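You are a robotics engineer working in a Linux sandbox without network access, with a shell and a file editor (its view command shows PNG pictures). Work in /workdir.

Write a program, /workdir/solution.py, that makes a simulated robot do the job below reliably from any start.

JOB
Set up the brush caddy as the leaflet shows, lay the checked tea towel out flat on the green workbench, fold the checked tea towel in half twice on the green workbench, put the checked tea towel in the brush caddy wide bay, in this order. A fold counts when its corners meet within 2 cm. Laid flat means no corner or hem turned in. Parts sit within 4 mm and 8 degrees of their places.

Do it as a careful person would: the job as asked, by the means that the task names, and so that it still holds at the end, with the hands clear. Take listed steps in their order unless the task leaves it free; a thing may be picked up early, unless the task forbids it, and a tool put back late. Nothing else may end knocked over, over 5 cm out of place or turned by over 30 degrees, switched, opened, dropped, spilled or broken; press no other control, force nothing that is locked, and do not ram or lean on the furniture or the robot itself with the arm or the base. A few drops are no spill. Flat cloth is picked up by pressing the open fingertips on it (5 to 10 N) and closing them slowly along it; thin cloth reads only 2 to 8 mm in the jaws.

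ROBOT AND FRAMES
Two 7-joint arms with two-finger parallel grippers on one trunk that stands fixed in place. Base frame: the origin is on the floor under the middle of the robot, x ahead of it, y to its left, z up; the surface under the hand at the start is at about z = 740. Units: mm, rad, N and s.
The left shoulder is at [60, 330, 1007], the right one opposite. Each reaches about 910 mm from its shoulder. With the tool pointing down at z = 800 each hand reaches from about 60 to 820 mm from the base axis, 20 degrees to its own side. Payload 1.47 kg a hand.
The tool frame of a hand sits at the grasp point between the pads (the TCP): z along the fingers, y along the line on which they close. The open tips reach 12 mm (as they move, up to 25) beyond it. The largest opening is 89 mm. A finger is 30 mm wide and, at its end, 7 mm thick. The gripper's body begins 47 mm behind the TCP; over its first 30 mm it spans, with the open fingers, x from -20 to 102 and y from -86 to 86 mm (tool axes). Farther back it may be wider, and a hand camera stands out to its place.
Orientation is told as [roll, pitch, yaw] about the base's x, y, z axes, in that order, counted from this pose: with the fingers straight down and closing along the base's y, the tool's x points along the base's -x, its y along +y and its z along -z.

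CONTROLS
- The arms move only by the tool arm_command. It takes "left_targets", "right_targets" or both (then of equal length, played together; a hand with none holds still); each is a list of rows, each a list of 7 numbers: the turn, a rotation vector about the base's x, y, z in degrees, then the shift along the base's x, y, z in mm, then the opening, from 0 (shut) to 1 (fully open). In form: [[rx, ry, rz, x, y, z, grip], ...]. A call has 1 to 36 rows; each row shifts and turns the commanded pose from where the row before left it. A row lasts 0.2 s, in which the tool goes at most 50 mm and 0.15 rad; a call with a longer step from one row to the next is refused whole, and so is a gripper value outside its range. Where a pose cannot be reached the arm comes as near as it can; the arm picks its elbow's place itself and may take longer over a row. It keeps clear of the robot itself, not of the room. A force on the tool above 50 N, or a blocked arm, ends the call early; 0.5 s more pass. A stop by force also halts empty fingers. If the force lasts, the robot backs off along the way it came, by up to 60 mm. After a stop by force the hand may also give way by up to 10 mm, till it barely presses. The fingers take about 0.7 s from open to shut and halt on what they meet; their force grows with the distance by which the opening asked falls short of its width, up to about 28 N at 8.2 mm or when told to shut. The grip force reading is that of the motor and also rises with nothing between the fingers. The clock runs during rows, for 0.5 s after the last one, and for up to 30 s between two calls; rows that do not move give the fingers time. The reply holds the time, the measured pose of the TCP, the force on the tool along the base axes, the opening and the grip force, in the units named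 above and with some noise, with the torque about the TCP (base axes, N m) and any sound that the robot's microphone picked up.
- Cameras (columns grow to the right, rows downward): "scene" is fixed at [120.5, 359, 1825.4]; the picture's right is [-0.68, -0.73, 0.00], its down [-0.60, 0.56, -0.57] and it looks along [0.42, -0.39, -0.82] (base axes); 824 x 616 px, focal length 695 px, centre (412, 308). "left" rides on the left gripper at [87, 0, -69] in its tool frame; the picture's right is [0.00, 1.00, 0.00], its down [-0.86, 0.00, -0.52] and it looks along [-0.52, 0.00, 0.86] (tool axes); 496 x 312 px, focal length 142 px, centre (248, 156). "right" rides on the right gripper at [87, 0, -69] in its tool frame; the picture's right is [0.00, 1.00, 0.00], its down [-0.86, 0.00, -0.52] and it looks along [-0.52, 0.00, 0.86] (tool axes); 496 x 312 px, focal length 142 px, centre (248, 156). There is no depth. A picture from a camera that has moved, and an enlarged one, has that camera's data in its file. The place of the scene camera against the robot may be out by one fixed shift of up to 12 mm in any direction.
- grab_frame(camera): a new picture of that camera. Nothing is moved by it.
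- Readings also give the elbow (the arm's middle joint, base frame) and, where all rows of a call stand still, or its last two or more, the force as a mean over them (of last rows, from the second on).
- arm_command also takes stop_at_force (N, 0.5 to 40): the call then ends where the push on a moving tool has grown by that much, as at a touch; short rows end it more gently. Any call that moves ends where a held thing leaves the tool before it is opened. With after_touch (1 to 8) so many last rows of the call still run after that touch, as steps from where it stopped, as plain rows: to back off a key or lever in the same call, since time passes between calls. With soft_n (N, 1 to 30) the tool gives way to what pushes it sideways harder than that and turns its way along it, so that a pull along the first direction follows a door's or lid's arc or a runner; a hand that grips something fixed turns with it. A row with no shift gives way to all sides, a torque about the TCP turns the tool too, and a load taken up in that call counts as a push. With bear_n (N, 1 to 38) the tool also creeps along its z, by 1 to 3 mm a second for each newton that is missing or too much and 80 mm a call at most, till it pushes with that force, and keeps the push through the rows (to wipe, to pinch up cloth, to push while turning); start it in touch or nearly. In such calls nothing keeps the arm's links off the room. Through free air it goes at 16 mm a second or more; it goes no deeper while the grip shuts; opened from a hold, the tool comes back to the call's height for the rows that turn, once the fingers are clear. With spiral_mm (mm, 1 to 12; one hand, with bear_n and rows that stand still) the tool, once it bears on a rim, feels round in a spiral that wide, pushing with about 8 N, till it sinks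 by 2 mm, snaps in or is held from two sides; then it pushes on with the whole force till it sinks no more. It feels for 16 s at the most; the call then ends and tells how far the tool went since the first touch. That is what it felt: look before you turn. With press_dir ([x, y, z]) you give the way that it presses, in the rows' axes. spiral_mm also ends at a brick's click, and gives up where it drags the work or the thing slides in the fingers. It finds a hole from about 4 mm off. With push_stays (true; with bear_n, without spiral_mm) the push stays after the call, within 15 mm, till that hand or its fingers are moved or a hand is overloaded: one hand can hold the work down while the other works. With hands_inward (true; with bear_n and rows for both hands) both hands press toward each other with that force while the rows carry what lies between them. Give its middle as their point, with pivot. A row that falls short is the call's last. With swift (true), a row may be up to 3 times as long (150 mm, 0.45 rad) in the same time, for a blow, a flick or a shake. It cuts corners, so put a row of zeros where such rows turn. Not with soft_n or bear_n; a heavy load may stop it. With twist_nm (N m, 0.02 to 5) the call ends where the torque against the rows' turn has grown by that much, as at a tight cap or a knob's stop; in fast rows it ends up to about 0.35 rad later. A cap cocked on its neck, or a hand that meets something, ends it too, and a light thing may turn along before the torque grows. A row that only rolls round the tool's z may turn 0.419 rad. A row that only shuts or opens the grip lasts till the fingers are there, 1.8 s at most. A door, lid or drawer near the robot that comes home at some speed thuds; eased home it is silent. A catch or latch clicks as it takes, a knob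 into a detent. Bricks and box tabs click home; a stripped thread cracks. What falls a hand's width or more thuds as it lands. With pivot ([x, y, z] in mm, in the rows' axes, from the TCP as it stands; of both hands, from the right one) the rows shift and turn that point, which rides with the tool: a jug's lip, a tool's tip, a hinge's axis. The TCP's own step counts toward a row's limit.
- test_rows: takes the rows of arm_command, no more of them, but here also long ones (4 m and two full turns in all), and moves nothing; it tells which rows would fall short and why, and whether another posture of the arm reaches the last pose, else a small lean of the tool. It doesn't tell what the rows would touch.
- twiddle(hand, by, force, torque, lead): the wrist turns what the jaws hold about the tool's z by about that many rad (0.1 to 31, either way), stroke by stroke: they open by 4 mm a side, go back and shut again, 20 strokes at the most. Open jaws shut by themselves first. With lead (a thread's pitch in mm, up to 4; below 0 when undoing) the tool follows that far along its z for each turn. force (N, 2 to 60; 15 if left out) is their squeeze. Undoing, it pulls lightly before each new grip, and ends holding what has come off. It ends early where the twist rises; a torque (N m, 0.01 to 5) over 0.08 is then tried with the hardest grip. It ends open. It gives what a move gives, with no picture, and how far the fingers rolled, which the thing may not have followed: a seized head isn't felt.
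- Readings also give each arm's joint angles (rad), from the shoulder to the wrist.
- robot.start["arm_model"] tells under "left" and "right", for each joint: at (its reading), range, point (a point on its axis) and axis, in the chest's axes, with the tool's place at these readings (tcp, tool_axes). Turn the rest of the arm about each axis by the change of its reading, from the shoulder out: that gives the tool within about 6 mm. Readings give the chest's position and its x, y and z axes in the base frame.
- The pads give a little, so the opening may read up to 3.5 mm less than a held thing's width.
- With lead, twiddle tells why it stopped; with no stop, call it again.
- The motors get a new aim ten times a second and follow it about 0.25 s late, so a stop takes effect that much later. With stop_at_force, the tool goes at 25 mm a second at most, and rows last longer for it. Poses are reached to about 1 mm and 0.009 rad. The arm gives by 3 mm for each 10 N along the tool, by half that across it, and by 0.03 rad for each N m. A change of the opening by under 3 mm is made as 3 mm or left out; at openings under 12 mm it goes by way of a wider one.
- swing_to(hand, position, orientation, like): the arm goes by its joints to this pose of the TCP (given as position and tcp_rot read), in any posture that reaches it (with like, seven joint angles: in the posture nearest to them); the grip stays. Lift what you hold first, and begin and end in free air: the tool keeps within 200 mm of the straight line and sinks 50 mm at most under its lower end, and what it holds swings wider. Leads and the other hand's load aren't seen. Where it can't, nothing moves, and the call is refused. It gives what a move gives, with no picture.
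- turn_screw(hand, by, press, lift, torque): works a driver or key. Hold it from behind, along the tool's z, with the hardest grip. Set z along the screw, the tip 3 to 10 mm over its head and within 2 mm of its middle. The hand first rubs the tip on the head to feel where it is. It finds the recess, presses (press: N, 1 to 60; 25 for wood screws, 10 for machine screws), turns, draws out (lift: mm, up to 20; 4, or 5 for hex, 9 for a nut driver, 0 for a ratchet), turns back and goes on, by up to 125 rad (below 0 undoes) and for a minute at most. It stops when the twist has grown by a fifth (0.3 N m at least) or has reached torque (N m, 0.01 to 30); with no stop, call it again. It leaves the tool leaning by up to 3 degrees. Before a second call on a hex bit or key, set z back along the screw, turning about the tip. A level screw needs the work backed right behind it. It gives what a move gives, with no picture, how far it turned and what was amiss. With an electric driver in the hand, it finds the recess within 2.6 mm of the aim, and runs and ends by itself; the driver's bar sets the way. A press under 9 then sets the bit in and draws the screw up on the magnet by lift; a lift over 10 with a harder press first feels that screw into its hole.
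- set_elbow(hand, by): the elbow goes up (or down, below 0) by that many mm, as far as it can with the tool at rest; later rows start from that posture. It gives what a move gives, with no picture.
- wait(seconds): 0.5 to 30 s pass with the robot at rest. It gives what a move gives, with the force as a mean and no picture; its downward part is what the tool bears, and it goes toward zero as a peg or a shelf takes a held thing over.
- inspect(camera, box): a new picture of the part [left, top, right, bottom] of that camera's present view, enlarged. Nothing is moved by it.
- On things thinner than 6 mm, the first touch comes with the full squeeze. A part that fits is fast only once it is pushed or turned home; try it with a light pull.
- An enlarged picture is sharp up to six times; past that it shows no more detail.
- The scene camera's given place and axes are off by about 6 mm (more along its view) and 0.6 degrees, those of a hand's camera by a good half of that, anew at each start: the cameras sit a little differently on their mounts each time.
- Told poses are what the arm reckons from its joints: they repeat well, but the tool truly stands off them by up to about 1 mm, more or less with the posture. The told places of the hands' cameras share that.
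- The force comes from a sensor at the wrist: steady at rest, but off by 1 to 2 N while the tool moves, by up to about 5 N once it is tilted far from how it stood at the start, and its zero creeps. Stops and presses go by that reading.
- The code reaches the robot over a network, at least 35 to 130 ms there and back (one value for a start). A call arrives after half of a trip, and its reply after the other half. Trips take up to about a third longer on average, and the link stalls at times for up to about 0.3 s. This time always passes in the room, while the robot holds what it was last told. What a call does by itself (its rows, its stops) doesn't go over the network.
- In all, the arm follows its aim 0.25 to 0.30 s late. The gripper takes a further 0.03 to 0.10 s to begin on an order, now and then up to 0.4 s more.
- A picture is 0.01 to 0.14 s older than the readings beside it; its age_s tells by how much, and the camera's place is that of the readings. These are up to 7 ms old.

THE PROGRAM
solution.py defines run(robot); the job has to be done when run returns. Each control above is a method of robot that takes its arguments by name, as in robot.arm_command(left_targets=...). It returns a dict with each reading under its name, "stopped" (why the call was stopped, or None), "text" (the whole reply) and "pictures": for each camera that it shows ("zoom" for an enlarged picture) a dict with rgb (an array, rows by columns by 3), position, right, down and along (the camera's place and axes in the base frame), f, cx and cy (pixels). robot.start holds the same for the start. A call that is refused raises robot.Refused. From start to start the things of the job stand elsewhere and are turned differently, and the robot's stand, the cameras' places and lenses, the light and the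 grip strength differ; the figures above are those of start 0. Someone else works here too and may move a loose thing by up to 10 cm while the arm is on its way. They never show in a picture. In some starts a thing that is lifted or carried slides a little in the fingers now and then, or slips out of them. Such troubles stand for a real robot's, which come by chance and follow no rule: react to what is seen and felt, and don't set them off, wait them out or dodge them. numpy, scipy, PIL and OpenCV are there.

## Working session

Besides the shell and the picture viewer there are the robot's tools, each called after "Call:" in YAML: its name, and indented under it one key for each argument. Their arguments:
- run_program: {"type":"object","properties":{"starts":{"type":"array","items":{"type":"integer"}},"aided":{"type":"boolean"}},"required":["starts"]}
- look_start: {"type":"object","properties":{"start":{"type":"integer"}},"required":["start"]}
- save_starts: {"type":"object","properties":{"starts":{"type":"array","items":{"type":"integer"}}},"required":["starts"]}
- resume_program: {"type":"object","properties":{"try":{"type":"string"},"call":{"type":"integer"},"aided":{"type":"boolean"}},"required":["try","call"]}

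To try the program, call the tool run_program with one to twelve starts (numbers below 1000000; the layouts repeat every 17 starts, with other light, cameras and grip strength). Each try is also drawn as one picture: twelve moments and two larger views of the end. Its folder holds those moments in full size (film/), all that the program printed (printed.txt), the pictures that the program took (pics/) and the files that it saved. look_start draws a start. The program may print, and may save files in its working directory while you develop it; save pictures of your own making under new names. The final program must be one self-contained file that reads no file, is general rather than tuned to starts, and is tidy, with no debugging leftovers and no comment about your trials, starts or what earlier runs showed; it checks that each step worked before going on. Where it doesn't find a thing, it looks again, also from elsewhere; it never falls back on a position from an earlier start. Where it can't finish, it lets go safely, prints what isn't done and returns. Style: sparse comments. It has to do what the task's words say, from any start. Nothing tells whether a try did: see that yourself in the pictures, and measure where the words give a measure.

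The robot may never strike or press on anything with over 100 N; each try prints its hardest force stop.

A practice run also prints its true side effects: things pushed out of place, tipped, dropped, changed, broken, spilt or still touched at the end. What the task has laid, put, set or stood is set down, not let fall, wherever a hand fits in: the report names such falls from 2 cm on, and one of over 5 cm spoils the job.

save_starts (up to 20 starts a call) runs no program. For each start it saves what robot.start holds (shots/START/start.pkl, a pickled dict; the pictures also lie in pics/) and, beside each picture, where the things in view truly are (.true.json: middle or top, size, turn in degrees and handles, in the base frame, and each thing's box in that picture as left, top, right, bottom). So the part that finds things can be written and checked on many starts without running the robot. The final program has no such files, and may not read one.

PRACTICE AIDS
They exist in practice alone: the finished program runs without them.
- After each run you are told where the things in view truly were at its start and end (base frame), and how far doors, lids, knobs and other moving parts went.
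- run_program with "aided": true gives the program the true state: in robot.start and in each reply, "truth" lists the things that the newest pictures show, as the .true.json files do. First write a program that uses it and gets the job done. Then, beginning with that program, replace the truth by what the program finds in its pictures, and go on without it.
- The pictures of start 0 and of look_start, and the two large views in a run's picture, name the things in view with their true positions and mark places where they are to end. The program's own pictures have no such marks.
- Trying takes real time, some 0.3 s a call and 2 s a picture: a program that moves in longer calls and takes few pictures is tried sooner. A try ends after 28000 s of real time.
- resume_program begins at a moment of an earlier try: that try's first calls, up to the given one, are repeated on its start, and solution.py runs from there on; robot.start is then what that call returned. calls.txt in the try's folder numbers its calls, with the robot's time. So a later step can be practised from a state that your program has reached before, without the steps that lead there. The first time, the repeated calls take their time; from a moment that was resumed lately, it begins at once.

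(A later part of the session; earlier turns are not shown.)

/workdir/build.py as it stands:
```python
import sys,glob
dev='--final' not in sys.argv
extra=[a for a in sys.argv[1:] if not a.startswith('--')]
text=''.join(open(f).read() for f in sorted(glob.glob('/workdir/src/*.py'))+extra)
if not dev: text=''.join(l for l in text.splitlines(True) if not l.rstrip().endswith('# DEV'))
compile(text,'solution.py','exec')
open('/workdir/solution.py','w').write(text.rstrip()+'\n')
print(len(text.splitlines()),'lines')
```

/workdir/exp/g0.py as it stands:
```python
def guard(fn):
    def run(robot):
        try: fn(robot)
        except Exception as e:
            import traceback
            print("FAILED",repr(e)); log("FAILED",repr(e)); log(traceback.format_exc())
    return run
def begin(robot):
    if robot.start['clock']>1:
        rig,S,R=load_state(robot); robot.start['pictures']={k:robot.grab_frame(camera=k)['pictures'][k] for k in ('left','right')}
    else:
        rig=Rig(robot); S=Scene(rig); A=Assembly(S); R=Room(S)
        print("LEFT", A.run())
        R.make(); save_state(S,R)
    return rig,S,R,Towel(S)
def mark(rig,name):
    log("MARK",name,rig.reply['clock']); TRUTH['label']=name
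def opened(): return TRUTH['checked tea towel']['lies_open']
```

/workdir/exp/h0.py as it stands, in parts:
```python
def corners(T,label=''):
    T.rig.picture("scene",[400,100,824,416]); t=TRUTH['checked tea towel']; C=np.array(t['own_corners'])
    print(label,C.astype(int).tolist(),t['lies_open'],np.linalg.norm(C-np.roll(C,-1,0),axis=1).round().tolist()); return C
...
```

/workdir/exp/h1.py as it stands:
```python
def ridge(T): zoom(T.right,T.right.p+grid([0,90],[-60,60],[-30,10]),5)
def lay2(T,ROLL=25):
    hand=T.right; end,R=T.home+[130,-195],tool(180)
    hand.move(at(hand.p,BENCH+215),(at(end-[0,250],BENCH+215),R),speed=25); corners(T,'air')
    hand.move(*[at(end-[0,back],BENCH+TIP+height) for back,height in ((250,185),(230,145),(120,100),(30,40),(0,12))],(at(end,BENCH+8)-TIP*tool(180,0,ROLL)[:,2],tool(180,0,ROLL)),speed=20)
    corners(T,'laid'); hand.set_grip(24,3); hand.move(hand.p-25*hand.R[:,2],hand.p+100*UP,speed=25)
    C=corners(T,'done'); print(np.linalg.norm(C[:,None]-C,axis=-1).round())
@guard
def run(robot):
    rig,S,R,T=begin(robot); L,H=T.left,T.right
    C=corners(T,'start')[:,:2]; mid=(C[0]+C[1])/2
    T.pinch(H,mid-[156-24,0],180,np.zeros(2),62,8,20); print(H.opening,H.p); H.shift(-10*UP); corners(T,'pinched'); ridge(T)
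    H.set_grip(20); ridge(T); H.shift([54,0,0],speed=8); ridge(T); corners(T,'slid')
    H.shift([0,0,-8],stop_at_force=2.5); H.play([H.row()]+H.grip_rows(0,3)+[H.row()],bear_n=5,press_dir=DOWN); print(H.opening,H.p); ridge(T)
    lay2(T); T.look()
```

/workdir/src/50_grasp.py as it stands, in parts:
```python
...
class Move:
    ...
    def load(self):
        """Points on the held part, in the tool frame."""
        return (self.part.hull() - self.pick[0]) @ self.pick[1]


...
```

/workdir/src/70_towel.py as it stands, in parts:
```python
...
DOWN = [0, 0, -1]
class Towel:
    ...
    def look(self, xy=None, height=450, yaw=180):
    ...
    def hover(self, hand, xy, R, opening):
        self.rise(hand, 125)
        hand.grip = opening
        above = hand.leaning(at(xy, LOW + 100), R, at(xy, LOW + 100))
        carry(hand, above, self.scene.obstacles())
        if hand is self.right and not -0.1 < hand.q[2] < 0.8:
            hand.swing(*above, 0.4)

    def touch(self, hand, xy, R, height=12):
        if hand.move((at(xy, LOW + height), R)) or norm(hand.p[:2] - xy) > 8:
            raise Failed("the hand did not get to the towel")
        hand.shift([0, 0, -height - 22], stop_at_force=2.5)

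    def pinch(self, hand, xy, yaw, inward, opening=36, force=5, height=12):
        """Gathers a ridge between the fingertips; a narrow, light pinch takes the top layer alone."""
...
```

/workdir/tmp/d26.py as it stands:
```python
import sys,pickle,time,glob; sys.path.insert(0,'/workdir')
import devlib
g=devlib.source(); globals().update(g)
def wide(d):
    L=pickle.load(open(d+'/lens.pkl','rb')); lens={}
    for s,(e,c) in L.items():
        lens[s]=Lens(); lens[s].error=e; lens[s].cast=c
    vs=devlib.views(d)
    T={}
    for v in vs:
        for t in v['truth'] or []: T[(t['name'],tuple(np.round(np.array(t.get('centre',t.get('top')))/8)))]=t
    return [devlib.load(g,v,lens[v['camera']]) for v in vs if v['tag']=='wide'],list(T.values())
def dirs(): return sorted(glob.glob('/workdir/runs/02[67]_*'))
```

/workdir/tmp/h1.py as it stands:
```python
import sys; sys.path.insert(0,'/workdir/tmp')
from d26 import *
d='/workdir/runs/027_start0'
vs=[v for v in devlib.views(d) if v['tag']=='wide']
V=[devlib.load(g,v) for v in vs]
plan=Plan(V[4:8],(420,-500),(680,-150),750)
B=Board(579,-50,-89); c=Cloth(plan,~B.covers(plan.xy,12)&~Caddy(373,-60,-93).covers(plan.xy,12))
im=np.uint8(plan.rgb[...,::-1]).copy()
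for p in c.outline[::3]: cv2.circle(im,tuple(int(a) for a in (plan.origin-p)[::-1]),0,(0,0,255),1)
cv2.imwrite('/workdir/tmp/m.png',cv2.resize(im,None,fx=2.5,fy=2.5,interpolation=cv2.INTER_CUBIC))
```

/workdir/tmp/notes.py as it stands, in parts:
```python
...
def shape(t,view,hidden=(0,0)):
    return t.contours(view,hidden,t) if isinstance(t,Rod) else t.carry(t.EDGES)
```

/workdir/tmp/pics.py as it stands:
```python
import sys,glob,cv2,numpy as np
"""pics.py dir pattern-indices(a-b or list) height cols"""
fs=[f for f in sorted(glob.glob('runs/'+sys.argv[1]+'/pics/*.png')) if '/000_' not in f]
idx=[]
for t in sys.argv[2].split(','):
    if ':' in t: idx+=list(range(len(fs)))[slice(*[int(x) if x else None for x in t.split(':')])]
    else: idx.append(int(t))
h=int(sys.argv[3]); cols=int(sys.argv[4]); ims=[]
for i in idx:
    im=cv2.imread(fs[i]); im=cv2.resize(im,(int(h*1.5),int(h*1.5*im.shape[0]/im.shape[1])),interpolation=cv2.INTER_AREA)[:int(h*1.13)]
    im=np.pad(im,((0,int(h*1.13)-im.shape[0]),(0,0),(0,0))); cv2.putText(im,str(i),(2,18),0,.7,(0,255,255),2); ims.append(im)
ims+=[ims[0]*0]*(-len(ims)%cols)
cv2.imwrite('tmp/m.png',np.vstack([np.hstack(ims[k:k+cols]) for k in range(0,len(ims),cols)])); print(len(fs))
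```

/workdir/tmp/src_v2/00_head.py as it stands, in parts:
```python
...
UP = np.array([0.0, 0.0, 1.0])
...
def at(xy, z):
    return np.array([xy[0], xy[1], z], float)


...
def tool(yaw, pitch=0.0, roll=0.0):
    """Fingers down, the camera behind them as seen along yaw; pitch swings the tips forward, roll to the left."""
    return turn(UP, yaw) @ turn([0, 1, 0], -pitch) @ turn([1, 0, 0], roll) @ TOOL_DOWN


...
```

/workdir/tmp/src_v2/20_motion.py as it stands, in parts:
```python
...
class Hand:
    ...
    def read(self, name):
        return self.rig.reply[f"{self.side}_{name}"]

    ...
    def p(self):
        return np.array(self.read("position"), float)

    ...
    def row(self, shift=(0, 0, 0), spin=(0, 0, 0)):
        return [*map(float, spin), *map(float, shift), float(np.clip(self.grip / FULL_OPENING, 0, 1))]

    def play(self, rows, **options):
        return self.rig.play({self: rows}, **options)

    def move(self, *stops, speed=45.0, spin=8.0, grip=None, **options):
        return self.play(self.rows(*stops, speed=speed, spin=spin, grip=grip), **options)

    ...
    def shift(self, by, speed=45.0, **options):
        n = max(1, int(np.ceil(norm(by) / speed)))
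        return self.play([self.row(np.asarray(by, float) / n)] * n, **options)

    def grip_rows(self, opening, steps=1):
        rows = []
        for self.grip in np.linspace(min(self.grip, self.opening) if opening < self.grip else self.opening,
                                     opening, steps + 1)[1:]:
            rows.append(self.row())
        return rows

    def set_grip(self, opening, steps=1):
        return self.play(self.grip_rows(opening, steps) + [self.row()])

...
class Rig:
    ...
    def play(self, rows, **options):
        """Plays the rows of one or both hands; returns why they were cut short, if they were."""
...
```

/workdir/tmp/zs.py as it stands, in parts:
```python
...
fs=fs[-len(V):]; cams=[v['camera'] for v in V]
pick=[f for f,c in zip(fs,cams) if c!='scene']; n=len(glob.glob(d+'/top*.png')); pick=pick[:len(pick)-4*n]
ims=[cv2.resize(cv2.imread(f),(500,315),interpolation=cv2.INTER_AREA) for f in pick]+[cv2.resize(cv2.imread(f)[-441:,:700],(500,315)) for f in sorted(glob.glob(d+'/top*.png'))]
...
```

Call:
resume_program:
  try: "063_start8"
  call: 486
  aided: true

```text
start 8: the program ran to its end; ended at 775 s after 34 calls; force stops 0; side effects: none; picture: runs/065_start8/film.png
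truly, at the start (base frame, mm): brush caddy middle [382.0, -82.0, 760.0], turned -86.0 degrees; caddy handle middle [631.0, -110.0, 791.0], turned -90.0 degrees; red tube middle [543.0, 17.0, 783.0], turned -90.0 degrees; red stencil brush middle [597.0, -33.0, 811.0], turned -90.0 degrees; paste stick middle [589.0, -85.0, 787.0], turned 156.0 degrees; yellow tube middle [543.0, -33.0, 783.0], turned -90.0 degrees; yellow stencil brush middle [597.0, 67.0, 811.0], turned -90.0 degrees; paste stick middle [553.0, -138.0, 787.0], turned -90.0 degrees; blue tube middle [703.0, 74.0, 754.0], turned -96.0 degrees; blue stencil brush middle [597.0, 17.0, 811.0], turned -90.0 degrees; paste stick middle [567.0, -261.0, 781.0], turned 5.0 degrees; checked tea towel middle [468.0, -439.0, 761.0], its own corners [[432.0, -319.0, 741.0], [421.0, -436.0, 741.0], [453.0, -550.0, 741.0], [480.0, -382.0, 742.0]], 20% lying open; green workbench top [648.0, -298.0, 740.0], turned -90.0 degrees; brush caddy wide bay top [379.0, -27.0, 748.0], turned -86.0 degrees; small yellow t-shirt middle [519.0, 437.0, 772.0], its own corners (two of the hem, then the upper outer ends) [[428.0, 407.0, 746.0], [515.0, 399.0, 742.0], [593.0, 366.0, 743.0], [487.0, 532.0, 741.0]], the middle of its top edge [608.0, 483.0, 747.0], 23% lying open; brush board middle [583.0, -58.0, 758.0], turned -90.0 degrees
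truly, at the end (base frame, mm): brush caddy middle [380.0, 19.0, 760.0], turned -87.0 degrees; caddy handle middle [382.0, -28.0, 793.0], turned -177.0 degrees; red tube middle [444.0, -55.0, 785.0], turned 137.0 degrees; red stencil brush middle [440.0, -55.0, 827.0], turned -75.0 degrees; paste stick middle [326.0, -108.0, 789.0], turned 81.0 degrees; yellow tube middle [384.0, -57.0, 785.0], turned -14.0 degrees; yellow stencil brush middle [382.0, -53.0, 827.0], turned -120.0 degrees; paste stick middle [448.0, -102.0, 789.0], turned -165.0 degrees; blue tube middle [324.0, -60.0, 785.0], turned -145.0 degrees; blue stencil brush middle [321.0, -57.0, 827.0], turned -106.0 degrees; paste stick middle [386.0, -106.0, 789.0], turned -85.0 degrees; checked tea towel middle [428.0, -509.0, 749.0], its own corners [[429.0, -593.0, 743.0], [457.0, -588.0, 743.0], [401.0, -619.0, 741.0], [431.0, -571.0, 756.0]], 26% lying open; green workbench top [648.0, -298.0, 740.0], turned -90.0 degrees; brush caddy wide bay top [377.0, 73.0, 748.0], turned -87.0 degrees; brush board middle [583.0, -41.0, 758.0], turned -90.0 degrees
start [[473, -541, 741], [474, -246, 743], [468, -240, 745], [444, -513, 742]] 0.52 [295.0, 9.0, 274.0, 40.0]
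6.8 [ 341.5 -393.3  777. ]
pinched [[455, -532, 741], [446, -252, 745], [442, -245, 744], [430, -501, 743]] 0.44 [280.0, 8.0, 256.0, 40.0]
slid [[475, -538, 741], [468, -248, 744], [465, -240, 744], [453, -506, 743]] 0.41 [290.0, 9.0, 266.0, 39.0]
7.6 [ 395.8 -393.9  767.8]
air [[458, -733, 776], [469, -697, 780], [428, -683, 742], [461, -732, 802]] 0.11 [38.0, 58.0, 84.0, 26.0]
laid [[429, -593, 743], [457, -588, 743], [401, -619, 741], [430, -570, 756]] 0.26 [28.0, 64.0, 59.0, 26.0]
done [[429, -593, 743], [457, -588, 743], [401, -619, 741], [431, -571, 756]] 0.26 [28.0, 64.0, 59.0, 26.0]
[[ 0. 28. 38. 26.]
 [28.  0. 64. 34.]
 [38. 64.  0. 59.]
 [26. 34. 59.  0.]]
```

```bash
cd /workdir; python3 tmp/pics.py 065_start8 2,3,4,6 400 2
```

```text
17
```

View /workdir/tmp/m.png

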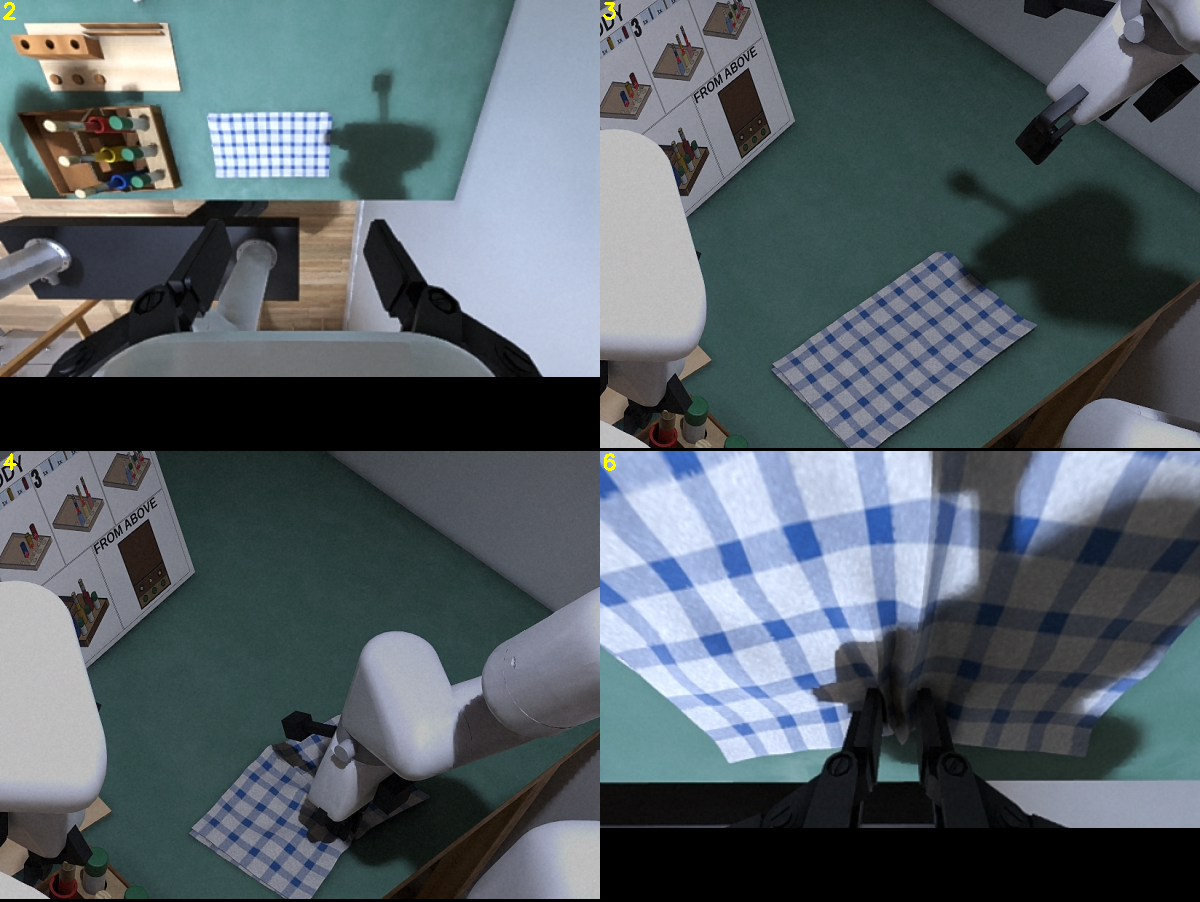

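```bash
cd /workdir; python3 tmp/pics.py 065_start8 7,9,10,11,12,15 300 3; cp tmp/m.png tmp/m1.png; python3 -c "
import cv2,numpy as np
a=cv2.imread('tmp/m1.png'); b=cv2.imread('runs/065_start8/top01.png'); b=cv2.resize(b,(int(b.shape[1]*a.shape[0]/b.shape[0]/1.6),int(a.shape[0]/1.6))); b=np.pad(b,((0,a.shape[0]-b.shape[0]),(0,0),(0,0))); cv2.imwrite('tmp/m.png',np.hstack([a,b]))"
```

```text
17
```

View /workdir/tmp/m.png

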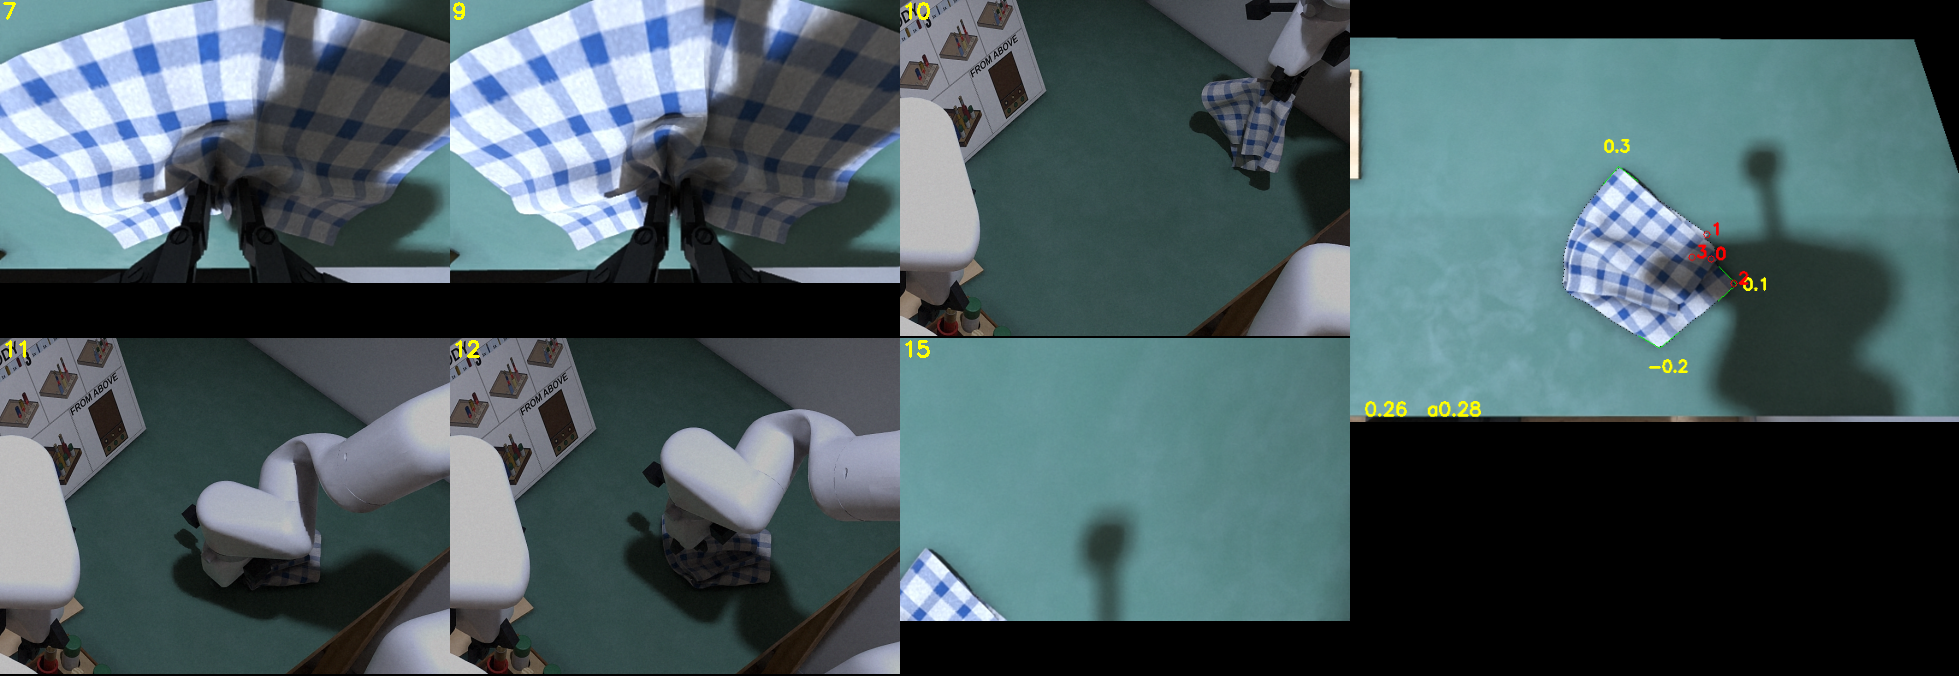

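```bash
cd /workdir; python3 - <<'E'
s=open('exp/h1.py').read()
s=s[:s.index('    T.pinch(H,mid-[156-24')]+'''    T.pinch(H,mid-[156-24,0],180,np.zeros(2),62,8,20); print(H.opening,H.p); H.shift(20*UP); corners(T,'pinched'); ridge(T)
    H.shift(-28*UP); H.set_grip(50,3); H.shift(50*UP,speed=20); corners(T,'released'); H.grip=66; H.move(at(mid-[78,0],H.p[2])); ridge(T)
    T.touch(H,mid-[78,0],tool(180),20); ridge(T)
    H.play([H.row()]*2+H.grip_rows(0,9)+[H.row()],bear_n=9,press_dir=DOWN); print(H.opening,H.p); ridge(T); corners(T,'pinched')
    lay2(T); T.look()
'''
s=s.replace("[0,90],[-60,60],[-30,10]","[0,110],[-80,80],[-30,10]")
open('exp/h1.py','w').write(s)
E
python3 build.py exp/g0.py exp/h0.py exp/h1.py
```

```text
2238 lines
```

Call:
resume_program:
  try: "063_start8"
  call: 486
  aided: true

```text
start 8: the program ran to its end; ended at 775 s after 38 calls; force stops 0; side effects: none; picture: runs/066_start8/film.png
truly, at the start (base frame, mm): brush caddy middle [382.0, -82.0, 760.0], turned -86.0 degrees; caddy handle middle [631.0, -110.0, 791.0], turned -90.0 degrees; red tube middle [543.0, 17.0, 783.0], turned -90.0 degrees; red stencil brush middle [597.0, -33.0, 811.0], turned -90.0 degrees; paste stick middle [589.0, -85.0, 787.0], turned 156.0 degrees; yellow tube middle [543.0, -33.0, 783.0], turned -90.0 degrees; yellow stencil brush middle [597.0, 67.0, 811.0], turned -90.0 degrees; paste stick middle [553.0, -138.0, 787.0], turned -90.0 degrees; blue tube middle [703.0, 74.0, 754.0], turned -96.0 degrees; blue stencil brush middle [597.0, 17.0, 811.0], turned -90.0 degrees; paste stick middle [567.0, -261.0, 781.0], turned 5.0 degrees; checked tea towel middle [468.0, -439.0, 761.0], its own corners [[432.0, -319.0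, 741.0], [421.0, -436.0, 741.0], [453.0, -550.0, 741.0], [480.0, -382.0, 742.0]], 20% lying open; green workbench top [648.0, -298.0, 740.0], turned -90.0 degrees; brush caddy wide bay top [379.0, -27.0, 748.0], turned -86.0 degrees; small yellow t-shirt middle [519.0, 437.0, 772.0], its own corners (two of the hem, then the upper outer ends) [[428.0, 407.0, 746.0], [515.0, 399.0, 742.0], [593.0, 366.0, 743.0], [487.0, 532.0, 741.0]], the middle of its top edge [608.0, 483.0, 747.0], 23% lying open; brush board middle [583.0, -58.0, 758.0], turned -90.0 degrees
truly, at the end (base frame, mm): brush caddy middle [380.0, 19.0, 760.0], turned -87.0 degrees; caddy handle middle [382.0, -28.0, 793.0], turned -177.0 degrees; red tube middle [444.0, -55.0, 785.0], turned 137.0 degrees; red stencil brush middle [440.0, -55.0, 827.0], turned -75.0 degrees; paste stick middle [326.0, -108.0, 789.0], turned 81.0 degrees; yellow tube middle [384.0, -57.0, 785.0], turned -14.0 degrees; yellow stencil brush middle [382.0, -53.0, 827.0], turned -120.0 degrees; paste stick middle [448.0, -102.0, 789.0], turned -165.0 degrees; blue tube middle [324.0, -60.0, 785.0], turned -145.0 degrees; blue stencil brush middle [321.0, -57.0, 827.0], turned -106.0 degrees; paste stick middle [386.0, -106.0, 789.0], turned -85.0 degrees; checked tea towel middle [397.0, -520.0, 755.0], its own corners [[470.0, -533.0, 752.0], [443.0, -556.0, 742.0], [394.0, -504.0, 744.0], [341.0, -597.0, 751.0]], 26% lying open; green workbench top [648.0, -298.0, 740.0], turned -90.0 degrees; brush caddy wide bay top [377.0, 73.0, 748.0], turned -87.0 degrees; brush board middle [583.0, -41.0, 758.0], turned -90.0 degrees
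start [[473, -541, 741], [474, -246, 743], [468, -240, 745], [444, -513, 742]] 0.52 [295.0, 9.0, 274.0, 40.0]
7.6 [ 341.2 -394.   776. ]
pinched [[451, -530, 741], [445, -256, 745], [441, -249, 744], [427, -498, 742]] 0.43 [274.0, 8.0, 249.0, 40.0]
released [[454, -537, 741], [447, -253, 745], [443, -247, 745], [430, -506, 743]] 0.46 [284.0, 7.0, 259.0, 39.0]
9.6 [ 397.2 -394.1  767.2]
pinched [[459, -506, 741], [451, -276, 745], [447, -269, 745], [435, -478, 743]] 0.37 [230.0, 8.0, 209.0, 37.0]
air [[464, -691, 824], [440, -685, 805], [400, -562, 741], [331, -686, 758]] 0.16 [31.0, 144.0, 143.0, 149.0]
laid [[469, -533, 752], [443, -556, 747], [394, -503, 744], [341, -595, 751]] 0.24 [35.0, 72.0, 106.0, 142.0]
done [[470, -533, 752], [443, -556, 742], [394, -504, 744], [341, -597, 751]] 0.26 [37.0, 71.0, 107.0, 144.0]
[[  0.  37.  82. 144.]
 [ 37.   0.  71. 110.]
 [ 82.  71.   0. 107.]
 [144. 110. 107.   0.]]
```

```bash
cd /workdir; cat > tmp/pt.py <<'E'
import sys,glob,cv2,numpy as np
"""pt.py dir indices : pictures (by index, skipping start pics) plus all tops"""
d='runs/'+sys.argv[1]
fs=[f for f in sorted(glob.glob(d+'/pics/*.png')) if '/000_' not in f]
idx=[int(t) for t in sys.argv[2].split(',') if t]
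W,Hh=400,300; ims=[]
def fit(im):
    s=min(W/im.shape[1],Hh/im.shape[0]); im=cv2.resize(im,None,fx=s,fy=s,interpolation=cv2.INTER_AREA); return np.pad(im,((0,Hh-im.shape[0]),(0,W-im.shape[1]),(0,0)))
for i in idx:
    if i<len(fs): im=fit(cv2.imread(fs[i])); cv2.putText(im,str(i),(2,18),0,.7,(0,255,255),2); ims.append(im)
for f in sorted(glob.glob(d+'/top*.png')): ims.append(fit(cv2.imread(f)[:, :600]))
cols=min(4,len(ims)); ims+=[ims[0]*0]*(-len(ims)%cols)
cv2.imwrite('tmp/m.png',np.vstack([np.hstack(ims[k:k+cols]) for k in range(0,len(ims),cols)])); print(len(fs))
E
python3 tmp/pt.py 066_start8 6,8,9,10,12,13,14
```

```text
18
```

View /workdir/tmp/m.png

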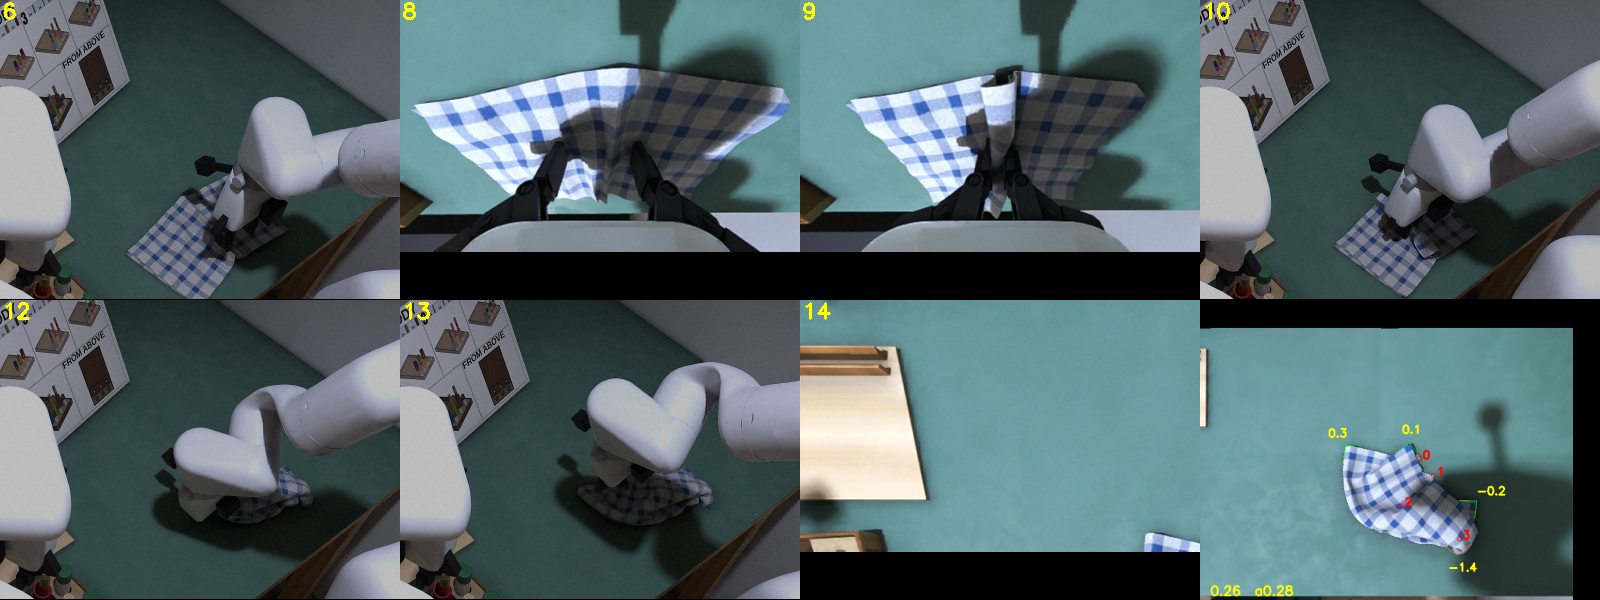

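```bash
cd /workdir; tail -22 runs/066_start8/log.txt | cut -c1-200; for s in 0 1 2 6 12 13; do echo s$s; awk '/MARK fold2/,/MARK restore/' runs/049_start$s/log.txt | grep -B1 -A4 "PINCH" | cut -c1-150 ; grep SCOOP runs/049_start$s/log.txt; done
```

```text
   . 732.9 rt4 r 0 [341.1, -393.8, 865.2] y-180 l3 j3 0.4 F [0.4, 0.6, 0.4] g 61.6 0.0 {'elbow': [-0.623, -0.482, 0.424, 2.766, 0.234, 0.88, -0.401]} right hand out of reach, approached as far as the 
   . 733.7 rt4 r 1 [341.6, -392.6, 866.1] y-180 l3 j3 0.4 F [0.5, 0.3, 0.3] g 61.6 0.1  
   . 735.0 rt5 r 2 [341.6, -393.7, 786.4] y180 l3 j3 0.5 F [0.8, 0.5, 0.0] g 61.9 0.1  
   . 736.8 rt9 r 1 [342.5, -394.3, 763.3] y-180 l3 j3 0.5 F [0.4, 0.5, 2.3] g 61.9 0.7 {'stop_at_force': 2.5} stopped in row 1 (right hand): the force on the tool changed by as much as was asked; the 
   . 745.2 rt30 r 11 [343.6, -393.9, 767.5] y-180 l3 j3 0.5 F [1.3, 0.7, 7.9] g 7.9 8.5 {'bear_n': 8.0, 'press_dir': [0, 0, -1]} 
PINCH right [341.5, -393.5] 180.0 3.0 7.9 8.5 767.5
   . 746.0 rt33 r 1 [341.2, -394.0, 776.0] y-180 l3 j3 0.5 F [0.4, 0.5, -0.1] g 7.6 7.7  
   . 746.8 rt37 r 1 [340.9, -394.1, 795.9] y-180 l3 j3 0.5 F [0.4, 0.4, -0.2] g 7.6 7.4  
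   . 747.8 rt42 r 1 [341.9, -393.7, 768.3] y-180 l3 j3 0.5 F [0.4, 0.1, 1.6] g 7.6 7.3  
   . 749.8 rt48 r 4 [341.4, -393.6, 768.3] y-180 l3 j3 0.5 F [0.4, 0.3, 0.1] g 49.6 0.1  
   . 751.0 rt49 r 3 [341.3, -393.4, 818.2] y-180 l3 j3 0.4 F [0.1, 0.4, 0.1] g 49.6 0.0  
   . 752.1 rt51 r 2 [396.1, -394.2, 817.9] y-180 l3 j3 0.5 F [0.3, 0.5, 0.1] g 66.5 0.1  
   . 752.9 rt52 r 1 [394.8, -394.0, 786.4] y180 l0 j3 0.5 F [0.2, 0.6, 0.2] g 66.5 0.1  
   . 754.9 rt56 r 1 [395.5, -393.9, 762.0] y180 l0 j3 0.5 F [0.1, 0.5, 1.7] g 66.8 0.2 {'stop_at_force': 2.5} stopped in row 1 (right hand): the force on the tool changed by as much as was asked; the 
   . 759.1 rt72 r 12 [397.2, -394.1, 767.2] y180 l0 j3 0.5 F [-0.4, 0.7, 10.5] g 9.6 27.3 {'bear_n': 9, 'press_dir': [0, 0, -1]} 
   . 763.9 rt87 r 20 [412.6, -690.2, 950.9] y-180 l0 j3 0.1 F [0.2, 0.5, -0.2] g 8.8 26.3  
   . 769.2 rt103 r 23 [414.9, -430.3, 769.4] y180 l25 j3 0.2 F [0.0, -0.1, 0.9] g 8.8 27.4  
   . 771.1 rt108 r 4 [415.0, -430.0, 769.8] y180 l25 j3 0.2 F [0.1, -0.8, 2.2] g 23.6 0.0  
   . 772.7 rt111 r 5 [415.8, -429.5, 869.6] y180 l25 j3 0.3 F [-0.1, -0.1, 0.7] g 23.6 0.1  
   . 773.6 rt113 r 1 [414.7, -429.7, 890.2] y-180 l25 j3 0.3 F [-0.1, 0.2, 1.0] g 23.6 0.1  
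   . 775.2 rt113 r 5 [366.1, -464.7, 1102.6] y-180 l13 j3 -0.2 F [0.4, 1.0, 0.5] g 88.3 0.0  
TOWEL [[470, -533, 752], [443, -556, 742], [394, -504, 744], [341, -597, 751]] 0.26 791.0 [37.0, 71.0, 107.0, 144.0]
s0
   . 650.4 rt1120 r 15 [400.2, -408.0, 766.9] y-179 l1 j3 0.1 F [0.4, -0.1, 9.1] g 3.6 27.6 {'bear_n': 10.0, 'press_dir': [0, 0, -1]} 
PINCH right [397.5, -407.5] -179.5 0.0 3.6 27.6 766.9
   . 651.2 rt1123 r 1 [397.8, -407.6, 774.3] y-179 l0 j3 0.1 F [0.4, 0.3, 0.6] g 3.6 28.1  
   . 656.0 rt1141 r 20 [413.9, -689.9, 964.6] y180 l0 j3 -0.2 F [0.1, 0.3, 0.2] g 3.6 27.9  
AIR [400.3, 40.3, 1059.5] [413.9, -689.9, 964.6] 35.5 3.6
TOWEL [[476, -672, 834], [450, -638, 836], [460, -651, 807], [479, -659, 840]] 0.08 977.0 [43.0, 33.0, 39.0, 15.0]
SCOOP 10.3 [408.3, -484.2, 768.5]
s1
   . 700.5 rt1173 r 15 [391.4, -416.3, 766.9] y-180 l0 j3 -0.1 F [0.1, 0.3, 10.2] g 8.8 10.8 {'bear_n': 10.0, 'press_dir': [0, 0, -1]} 
PINCH right [389.0, -416.1] -179.79 0.0 8.8 10.8 766.9
   . 702.0 rt1180 r 1 [389.9, -415.5, 774.1] y-180 l0 j3 -0.1 F [-0.2, -0.4, -0.4] g 8.4 9.6  
   . 706.8 rt1199 r 20 [414.9, -689.8, 965.2] y180 l0 j3 -0.4 F [-0.1, -0.4, -1.0] g 8.4 9.2  
AIR [399.9, 39.8, 1061.4] [414.9, -689.8, 965.2] 36.4 8.4
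TOWEL [[466, -673, 793], [450, -651, 802], [490, -702, 834], [470, -694, 820]] 0.07 974.0 [29.0, 72.0, 26.0, 34.0]
SCOOP 8.4 [397.2, -494.2, 769.0]
s2
   . 644.0 rt1060 r 15 [381.3, -400.4, 767.3] y-180 l0 j3 0.1 F [-1.2, 0.5, 12.0] g 10.8 23.1 {'bear_n': 10.0, 'press_dir': [0, 0, -1]} 
PINCH right [378.2, -400.5] 180.0 0.0 10.8 23.1 767.3
   . 644.8 rt1064 r 1 [378.7, -400.2, 774.6] y-180 l0 j3 0.1 F [0.2, -0.5, 0.3] g 10.8 23.8  
   . 649.4 rt1080 r 20 [393.0, -690.4, 965.4] y180 l0 j3 -0.3 F [-0.1, -0.6, 0.0] g 10.8 23.0  
AIR [400.0, 39.5, 1060.6] [393.0, -690.4, 965.4] 35.7 10.8
TOWEL [[445, -705, 828], [458, -693, 825], [365, -591, 742], [352, -716, 741]] 0.14 969.0 [18.0, 161.0, 126.0, 128.0]
SCOOP 7.5 [371.2, -601.7, 767.2]
s6
   . 835.7 rt1546 r 15 [391.4, -407.3, 766.8] y180 l1 j3 0.1 F [-0.7, -2.5, 10.0] g 4.0 27.9 {'bear_n': 10.0, 'press_dir': [0, 0, -1]} 
PINCH right [389.2, -405.8] -179.8 0.0 4.0 27.9 766.8
   . 836.6 rt1550 r 1 [388.8, -405.0, 773.9] y-180 l0 j3 0.1 F [0.3, 0.8, -0.4] g 4.0 27.7  
   . 841.3 rt1574 r 20 [415.7, -691.5, 966.0] y180 l0 j3 -0.3 F [0.4, 0.2, -0.4] g 4.0 27.8  
AIR [400.9, 39.0, 1060.4] [415.7, -691.5, 966.0] 36.4 4.0
TOWEL [[487, -710, 832], [484, -687, 833], [485, -672, 806], [480, -672, 815]] 0.07 976.0 [23.0, 31.0, 10.0, 42.0]
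SCOOP 7.9 [404.4, -488.7, 767.9]
s12
   . 557.8 rt1028 r 15 [392.5, -419.2, 767.3] y-180 l1 j3 0.1 F [-0.2, -0.4, 9.2] g 11.6 27.8 {'bear_n': 10.0, 'press_dir': [0, 0, -1]} 
PINCH right [390.0, -418.8] -179.73 0.0 11.6 27.8 767.3
   . 558.6 rt1032 r 1 [389.9, -418.7, 775.5] y-180 l0 j3 0.1 F [0.0, 0.2, 0.0] g 11.3 27.4  
   . 563.1 rt1054 r 19 [414.9, -690.7, 964.3] y-180 l1 j3 -0.3 F [0.1, 0.1, -0.4] g 11.3 26.9  
AIR [400.4, 39.1, 1060.3] [414.9, -690.7, 964.3] 36.5 11.3
TOWEL [[475, -726, 835], [476, -702, 832], [476, -672, 801], [472, -662, 805]] 0.08 969.0 [24.0, 43.0, 11.0, 71.0]
SCOOP 6.7 [401.9, -489.9, 767.5]
s13
   . 660.9 rt1082 r 15 [429.4, -416.4, 767.0] y180 l0 j3 0.6 F [-0.3, -1.7, 9.7] g 9.6 27.5 {'bear_n': 10.0, 'press_dir': [0, 0, -1]} 
PINCH right [427.5, -413.9] 179.83 0.0 9.6 27.5 767.0
   . 661.8 rt1085 r 1 [427.2, -415.2, 774.5] y180 l0 j3 0.6 F [0.5, -0.5, 0.2] g 9.2 26.8  
   . 666.5 rt1099 r 20 [454.7, -690.5, 965.2] y-180 l0 j3 0.3 F [0.2, -0.3, -0.1] g 9.2 26.3  
AIR [399.8, 39.8, 1059.4] [454.7, -690.5, 965.2] 36.4 9.2
TOWEL [[513, -714, 829], [387, -692, 749], [451, -601, 741], [522, -657, 793]] 0.15 964.0 [151.0, 112.0, 104.0, 68.0]
SCOOP 6.0 [413.1, -562.5, 769.7]
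```

```bash
cd /workdir; python3 -c "
import cv2,glob
fs=[f for f in sorted(glob.glob('runs/066_start8/pics/*.png')) if '/000_' not in f]
im=cv2.imread(fs[9]); print(im.shape); h,w=im.shape[:2]; cv2.imwrite('tmp/m.png',cv2.resize(im[int(h*.2):int(h*.9),int(w*.3):int(w*.7)],None,fx=2.2,fy=2.2,interpolation=cv2.INTER_CUBIC))"
```

```text
(312, 496, 3)
```

View /workdir/tmp/m.png

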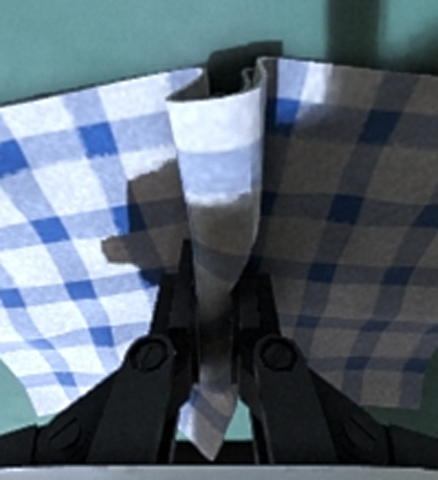

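```bash
cd /workdir; ls runs/058_start8 runs/058_start8/pics | head -50; ls runs/ | tail -25 | tr '\n' ' '
```

```text
runs/058_start8:
calls.txt
film
film.png
log.txt
pics
plan01.json
plan01.png
printed.txt
solution.py
top01.png
views.pkl

runs/058_start8/pics:
542_zoom.json
542_zoom.png
543_left.json
543_left.png
544_right.json
544_right.png
545_zoom.json
545_zoom.png
551_zoom.json
551_zoom.png
553_zoom.json
553_zoom.png
556_zoom.json
556_zoom.png
558_zoom.json
558_zoom.png
560_zoom.json
560_zoom.png
563_zoom.json
563_zoom.png
571_zoom.json
571_zoom.png
573_zoom.json
573_zoom.png
577_zoom.json
577_zoom.png
579_zoom.json
579_zoom.png
582_zoom.json
582_zoom.png
583_zoom.json
583_zoom.png
584_zoom.json
584_zoom.png
585_zoom.json
585_zoom.png
049_start13 049_start15 049_start2 049_start3 049_start4 049_start6 049_start7 049_start8 050_start0 051_start1 052_start8 053_start8 054_start8 055_start8 056_start8 057_start8 058_start8 059_start8 060_start8 061_start8 062_start8 063_start8 064_start8 065_start8 066_start8 
```

```bash
cd /workdir; python3 - <<'E'
import cv2,json,numpy as np,glob
ims=[]
for f in ['runs/058_start8/plan01','runs/054_start8/plan01','runs/054_start8/plan02','runs/053_start8/plan01']:
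    try: im=cv2.imread(f+'.png'); j=json.load(open(f+'.json'))
    except Exception as e: continue
    o=np.array(j['origin']); c=np.array(j['truth']['centre'][:2]); r=(o-c).astype(int)
    im=np.pad(im,((200,200),(200,200),(0,0)))[r[0]+10:r[0]+390,r[1]+10:r[1]+390]; ims.append(cv2.resize(im,None,fx=2,fy=2,interpolation=cv2.INTER_CUBIC)); print(j['truth']['own_corners'])
cv2.imwrite('tmp/m.png',np.hstack(ims[:2]))
E
```

```text
[[323.0, -546.0, 742.0], [319.0, -254.0, 749.0], [577.0, -241.0, 745.0], [579.0, -530.0, 758.0]]
[[578.0, -568.0, 741.0], [599.0, -273.0, 741.0], [292.0, -243.0, 741.0], [292.0, -517.0, 741.0]]
[[321.0, -532.0, 742.0], [310.0, -243.0, 748.0], [561.0, -224.0, 745.0], [546.0, -497.0, 750.0]]
[[578.0, -568.0, 741.0], [599.0, -273.0, 741.0], [292.0, -243.0, 741.0], [292.0, -517.0, 741.0]]
```

View /workdir/tmp/m.png

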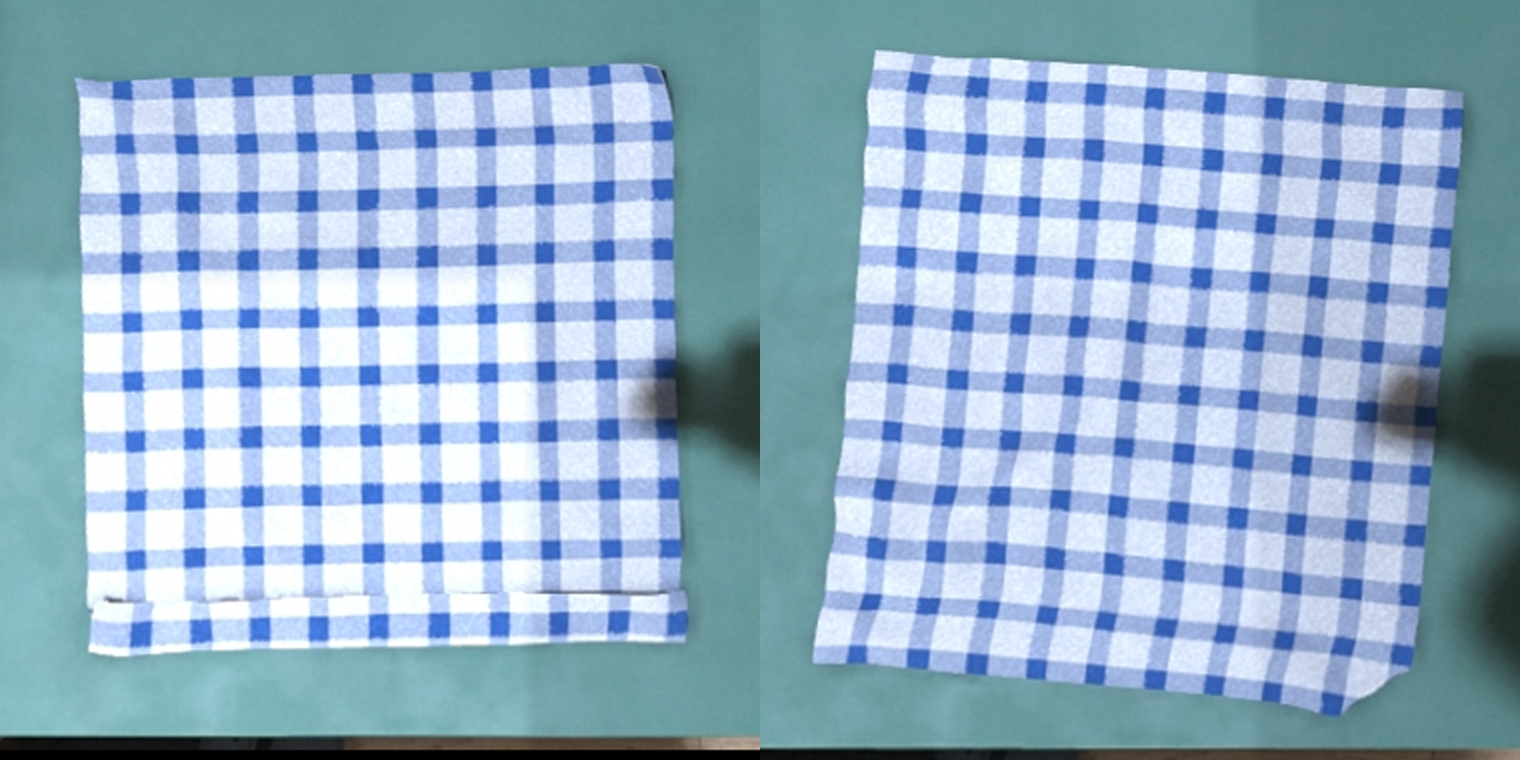

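```bash
cd /workdir; python3 - <<'E'
s=open('exp/h1.py').read()
s=s[:s.index('    T.pinch(H,mid-[156-24')]+'''    R=tool(180); T.hover(H,mid-[78,0],R,44)
    for d,o,f in ((78,44,8),(78,44,14),(62,44,8),(50,44,8),(62,48,14),(38,44,8)):
        H.grip=o; T.touch(H,mid-[156-d,0],R,20)
        H.play([H.row()]*2+H.grip_rows(0,7)+[H.row()],bear_n=f,press_dir=DOWN); print(d,o,f,H.opening,H.p); ridge(T); corners(T,'pinched')
        if 3.1<H.opening<5: break
        H.play([H.row()]+H.grip_rows(o,6)+[H.row()],bear_n=f,press_dir=DOWN); H.shift(25*UP); C=corners(T,'opened')[:,:2]; mid=(C[0]+C[1])/2
    else: return
    lay2(T); T.look()
'''
open('exp/h1.py','w').write(s)
E
python3 build.py exp/g0.py exp/h0.py exp/h1.py
```

```text
2241 lines
```

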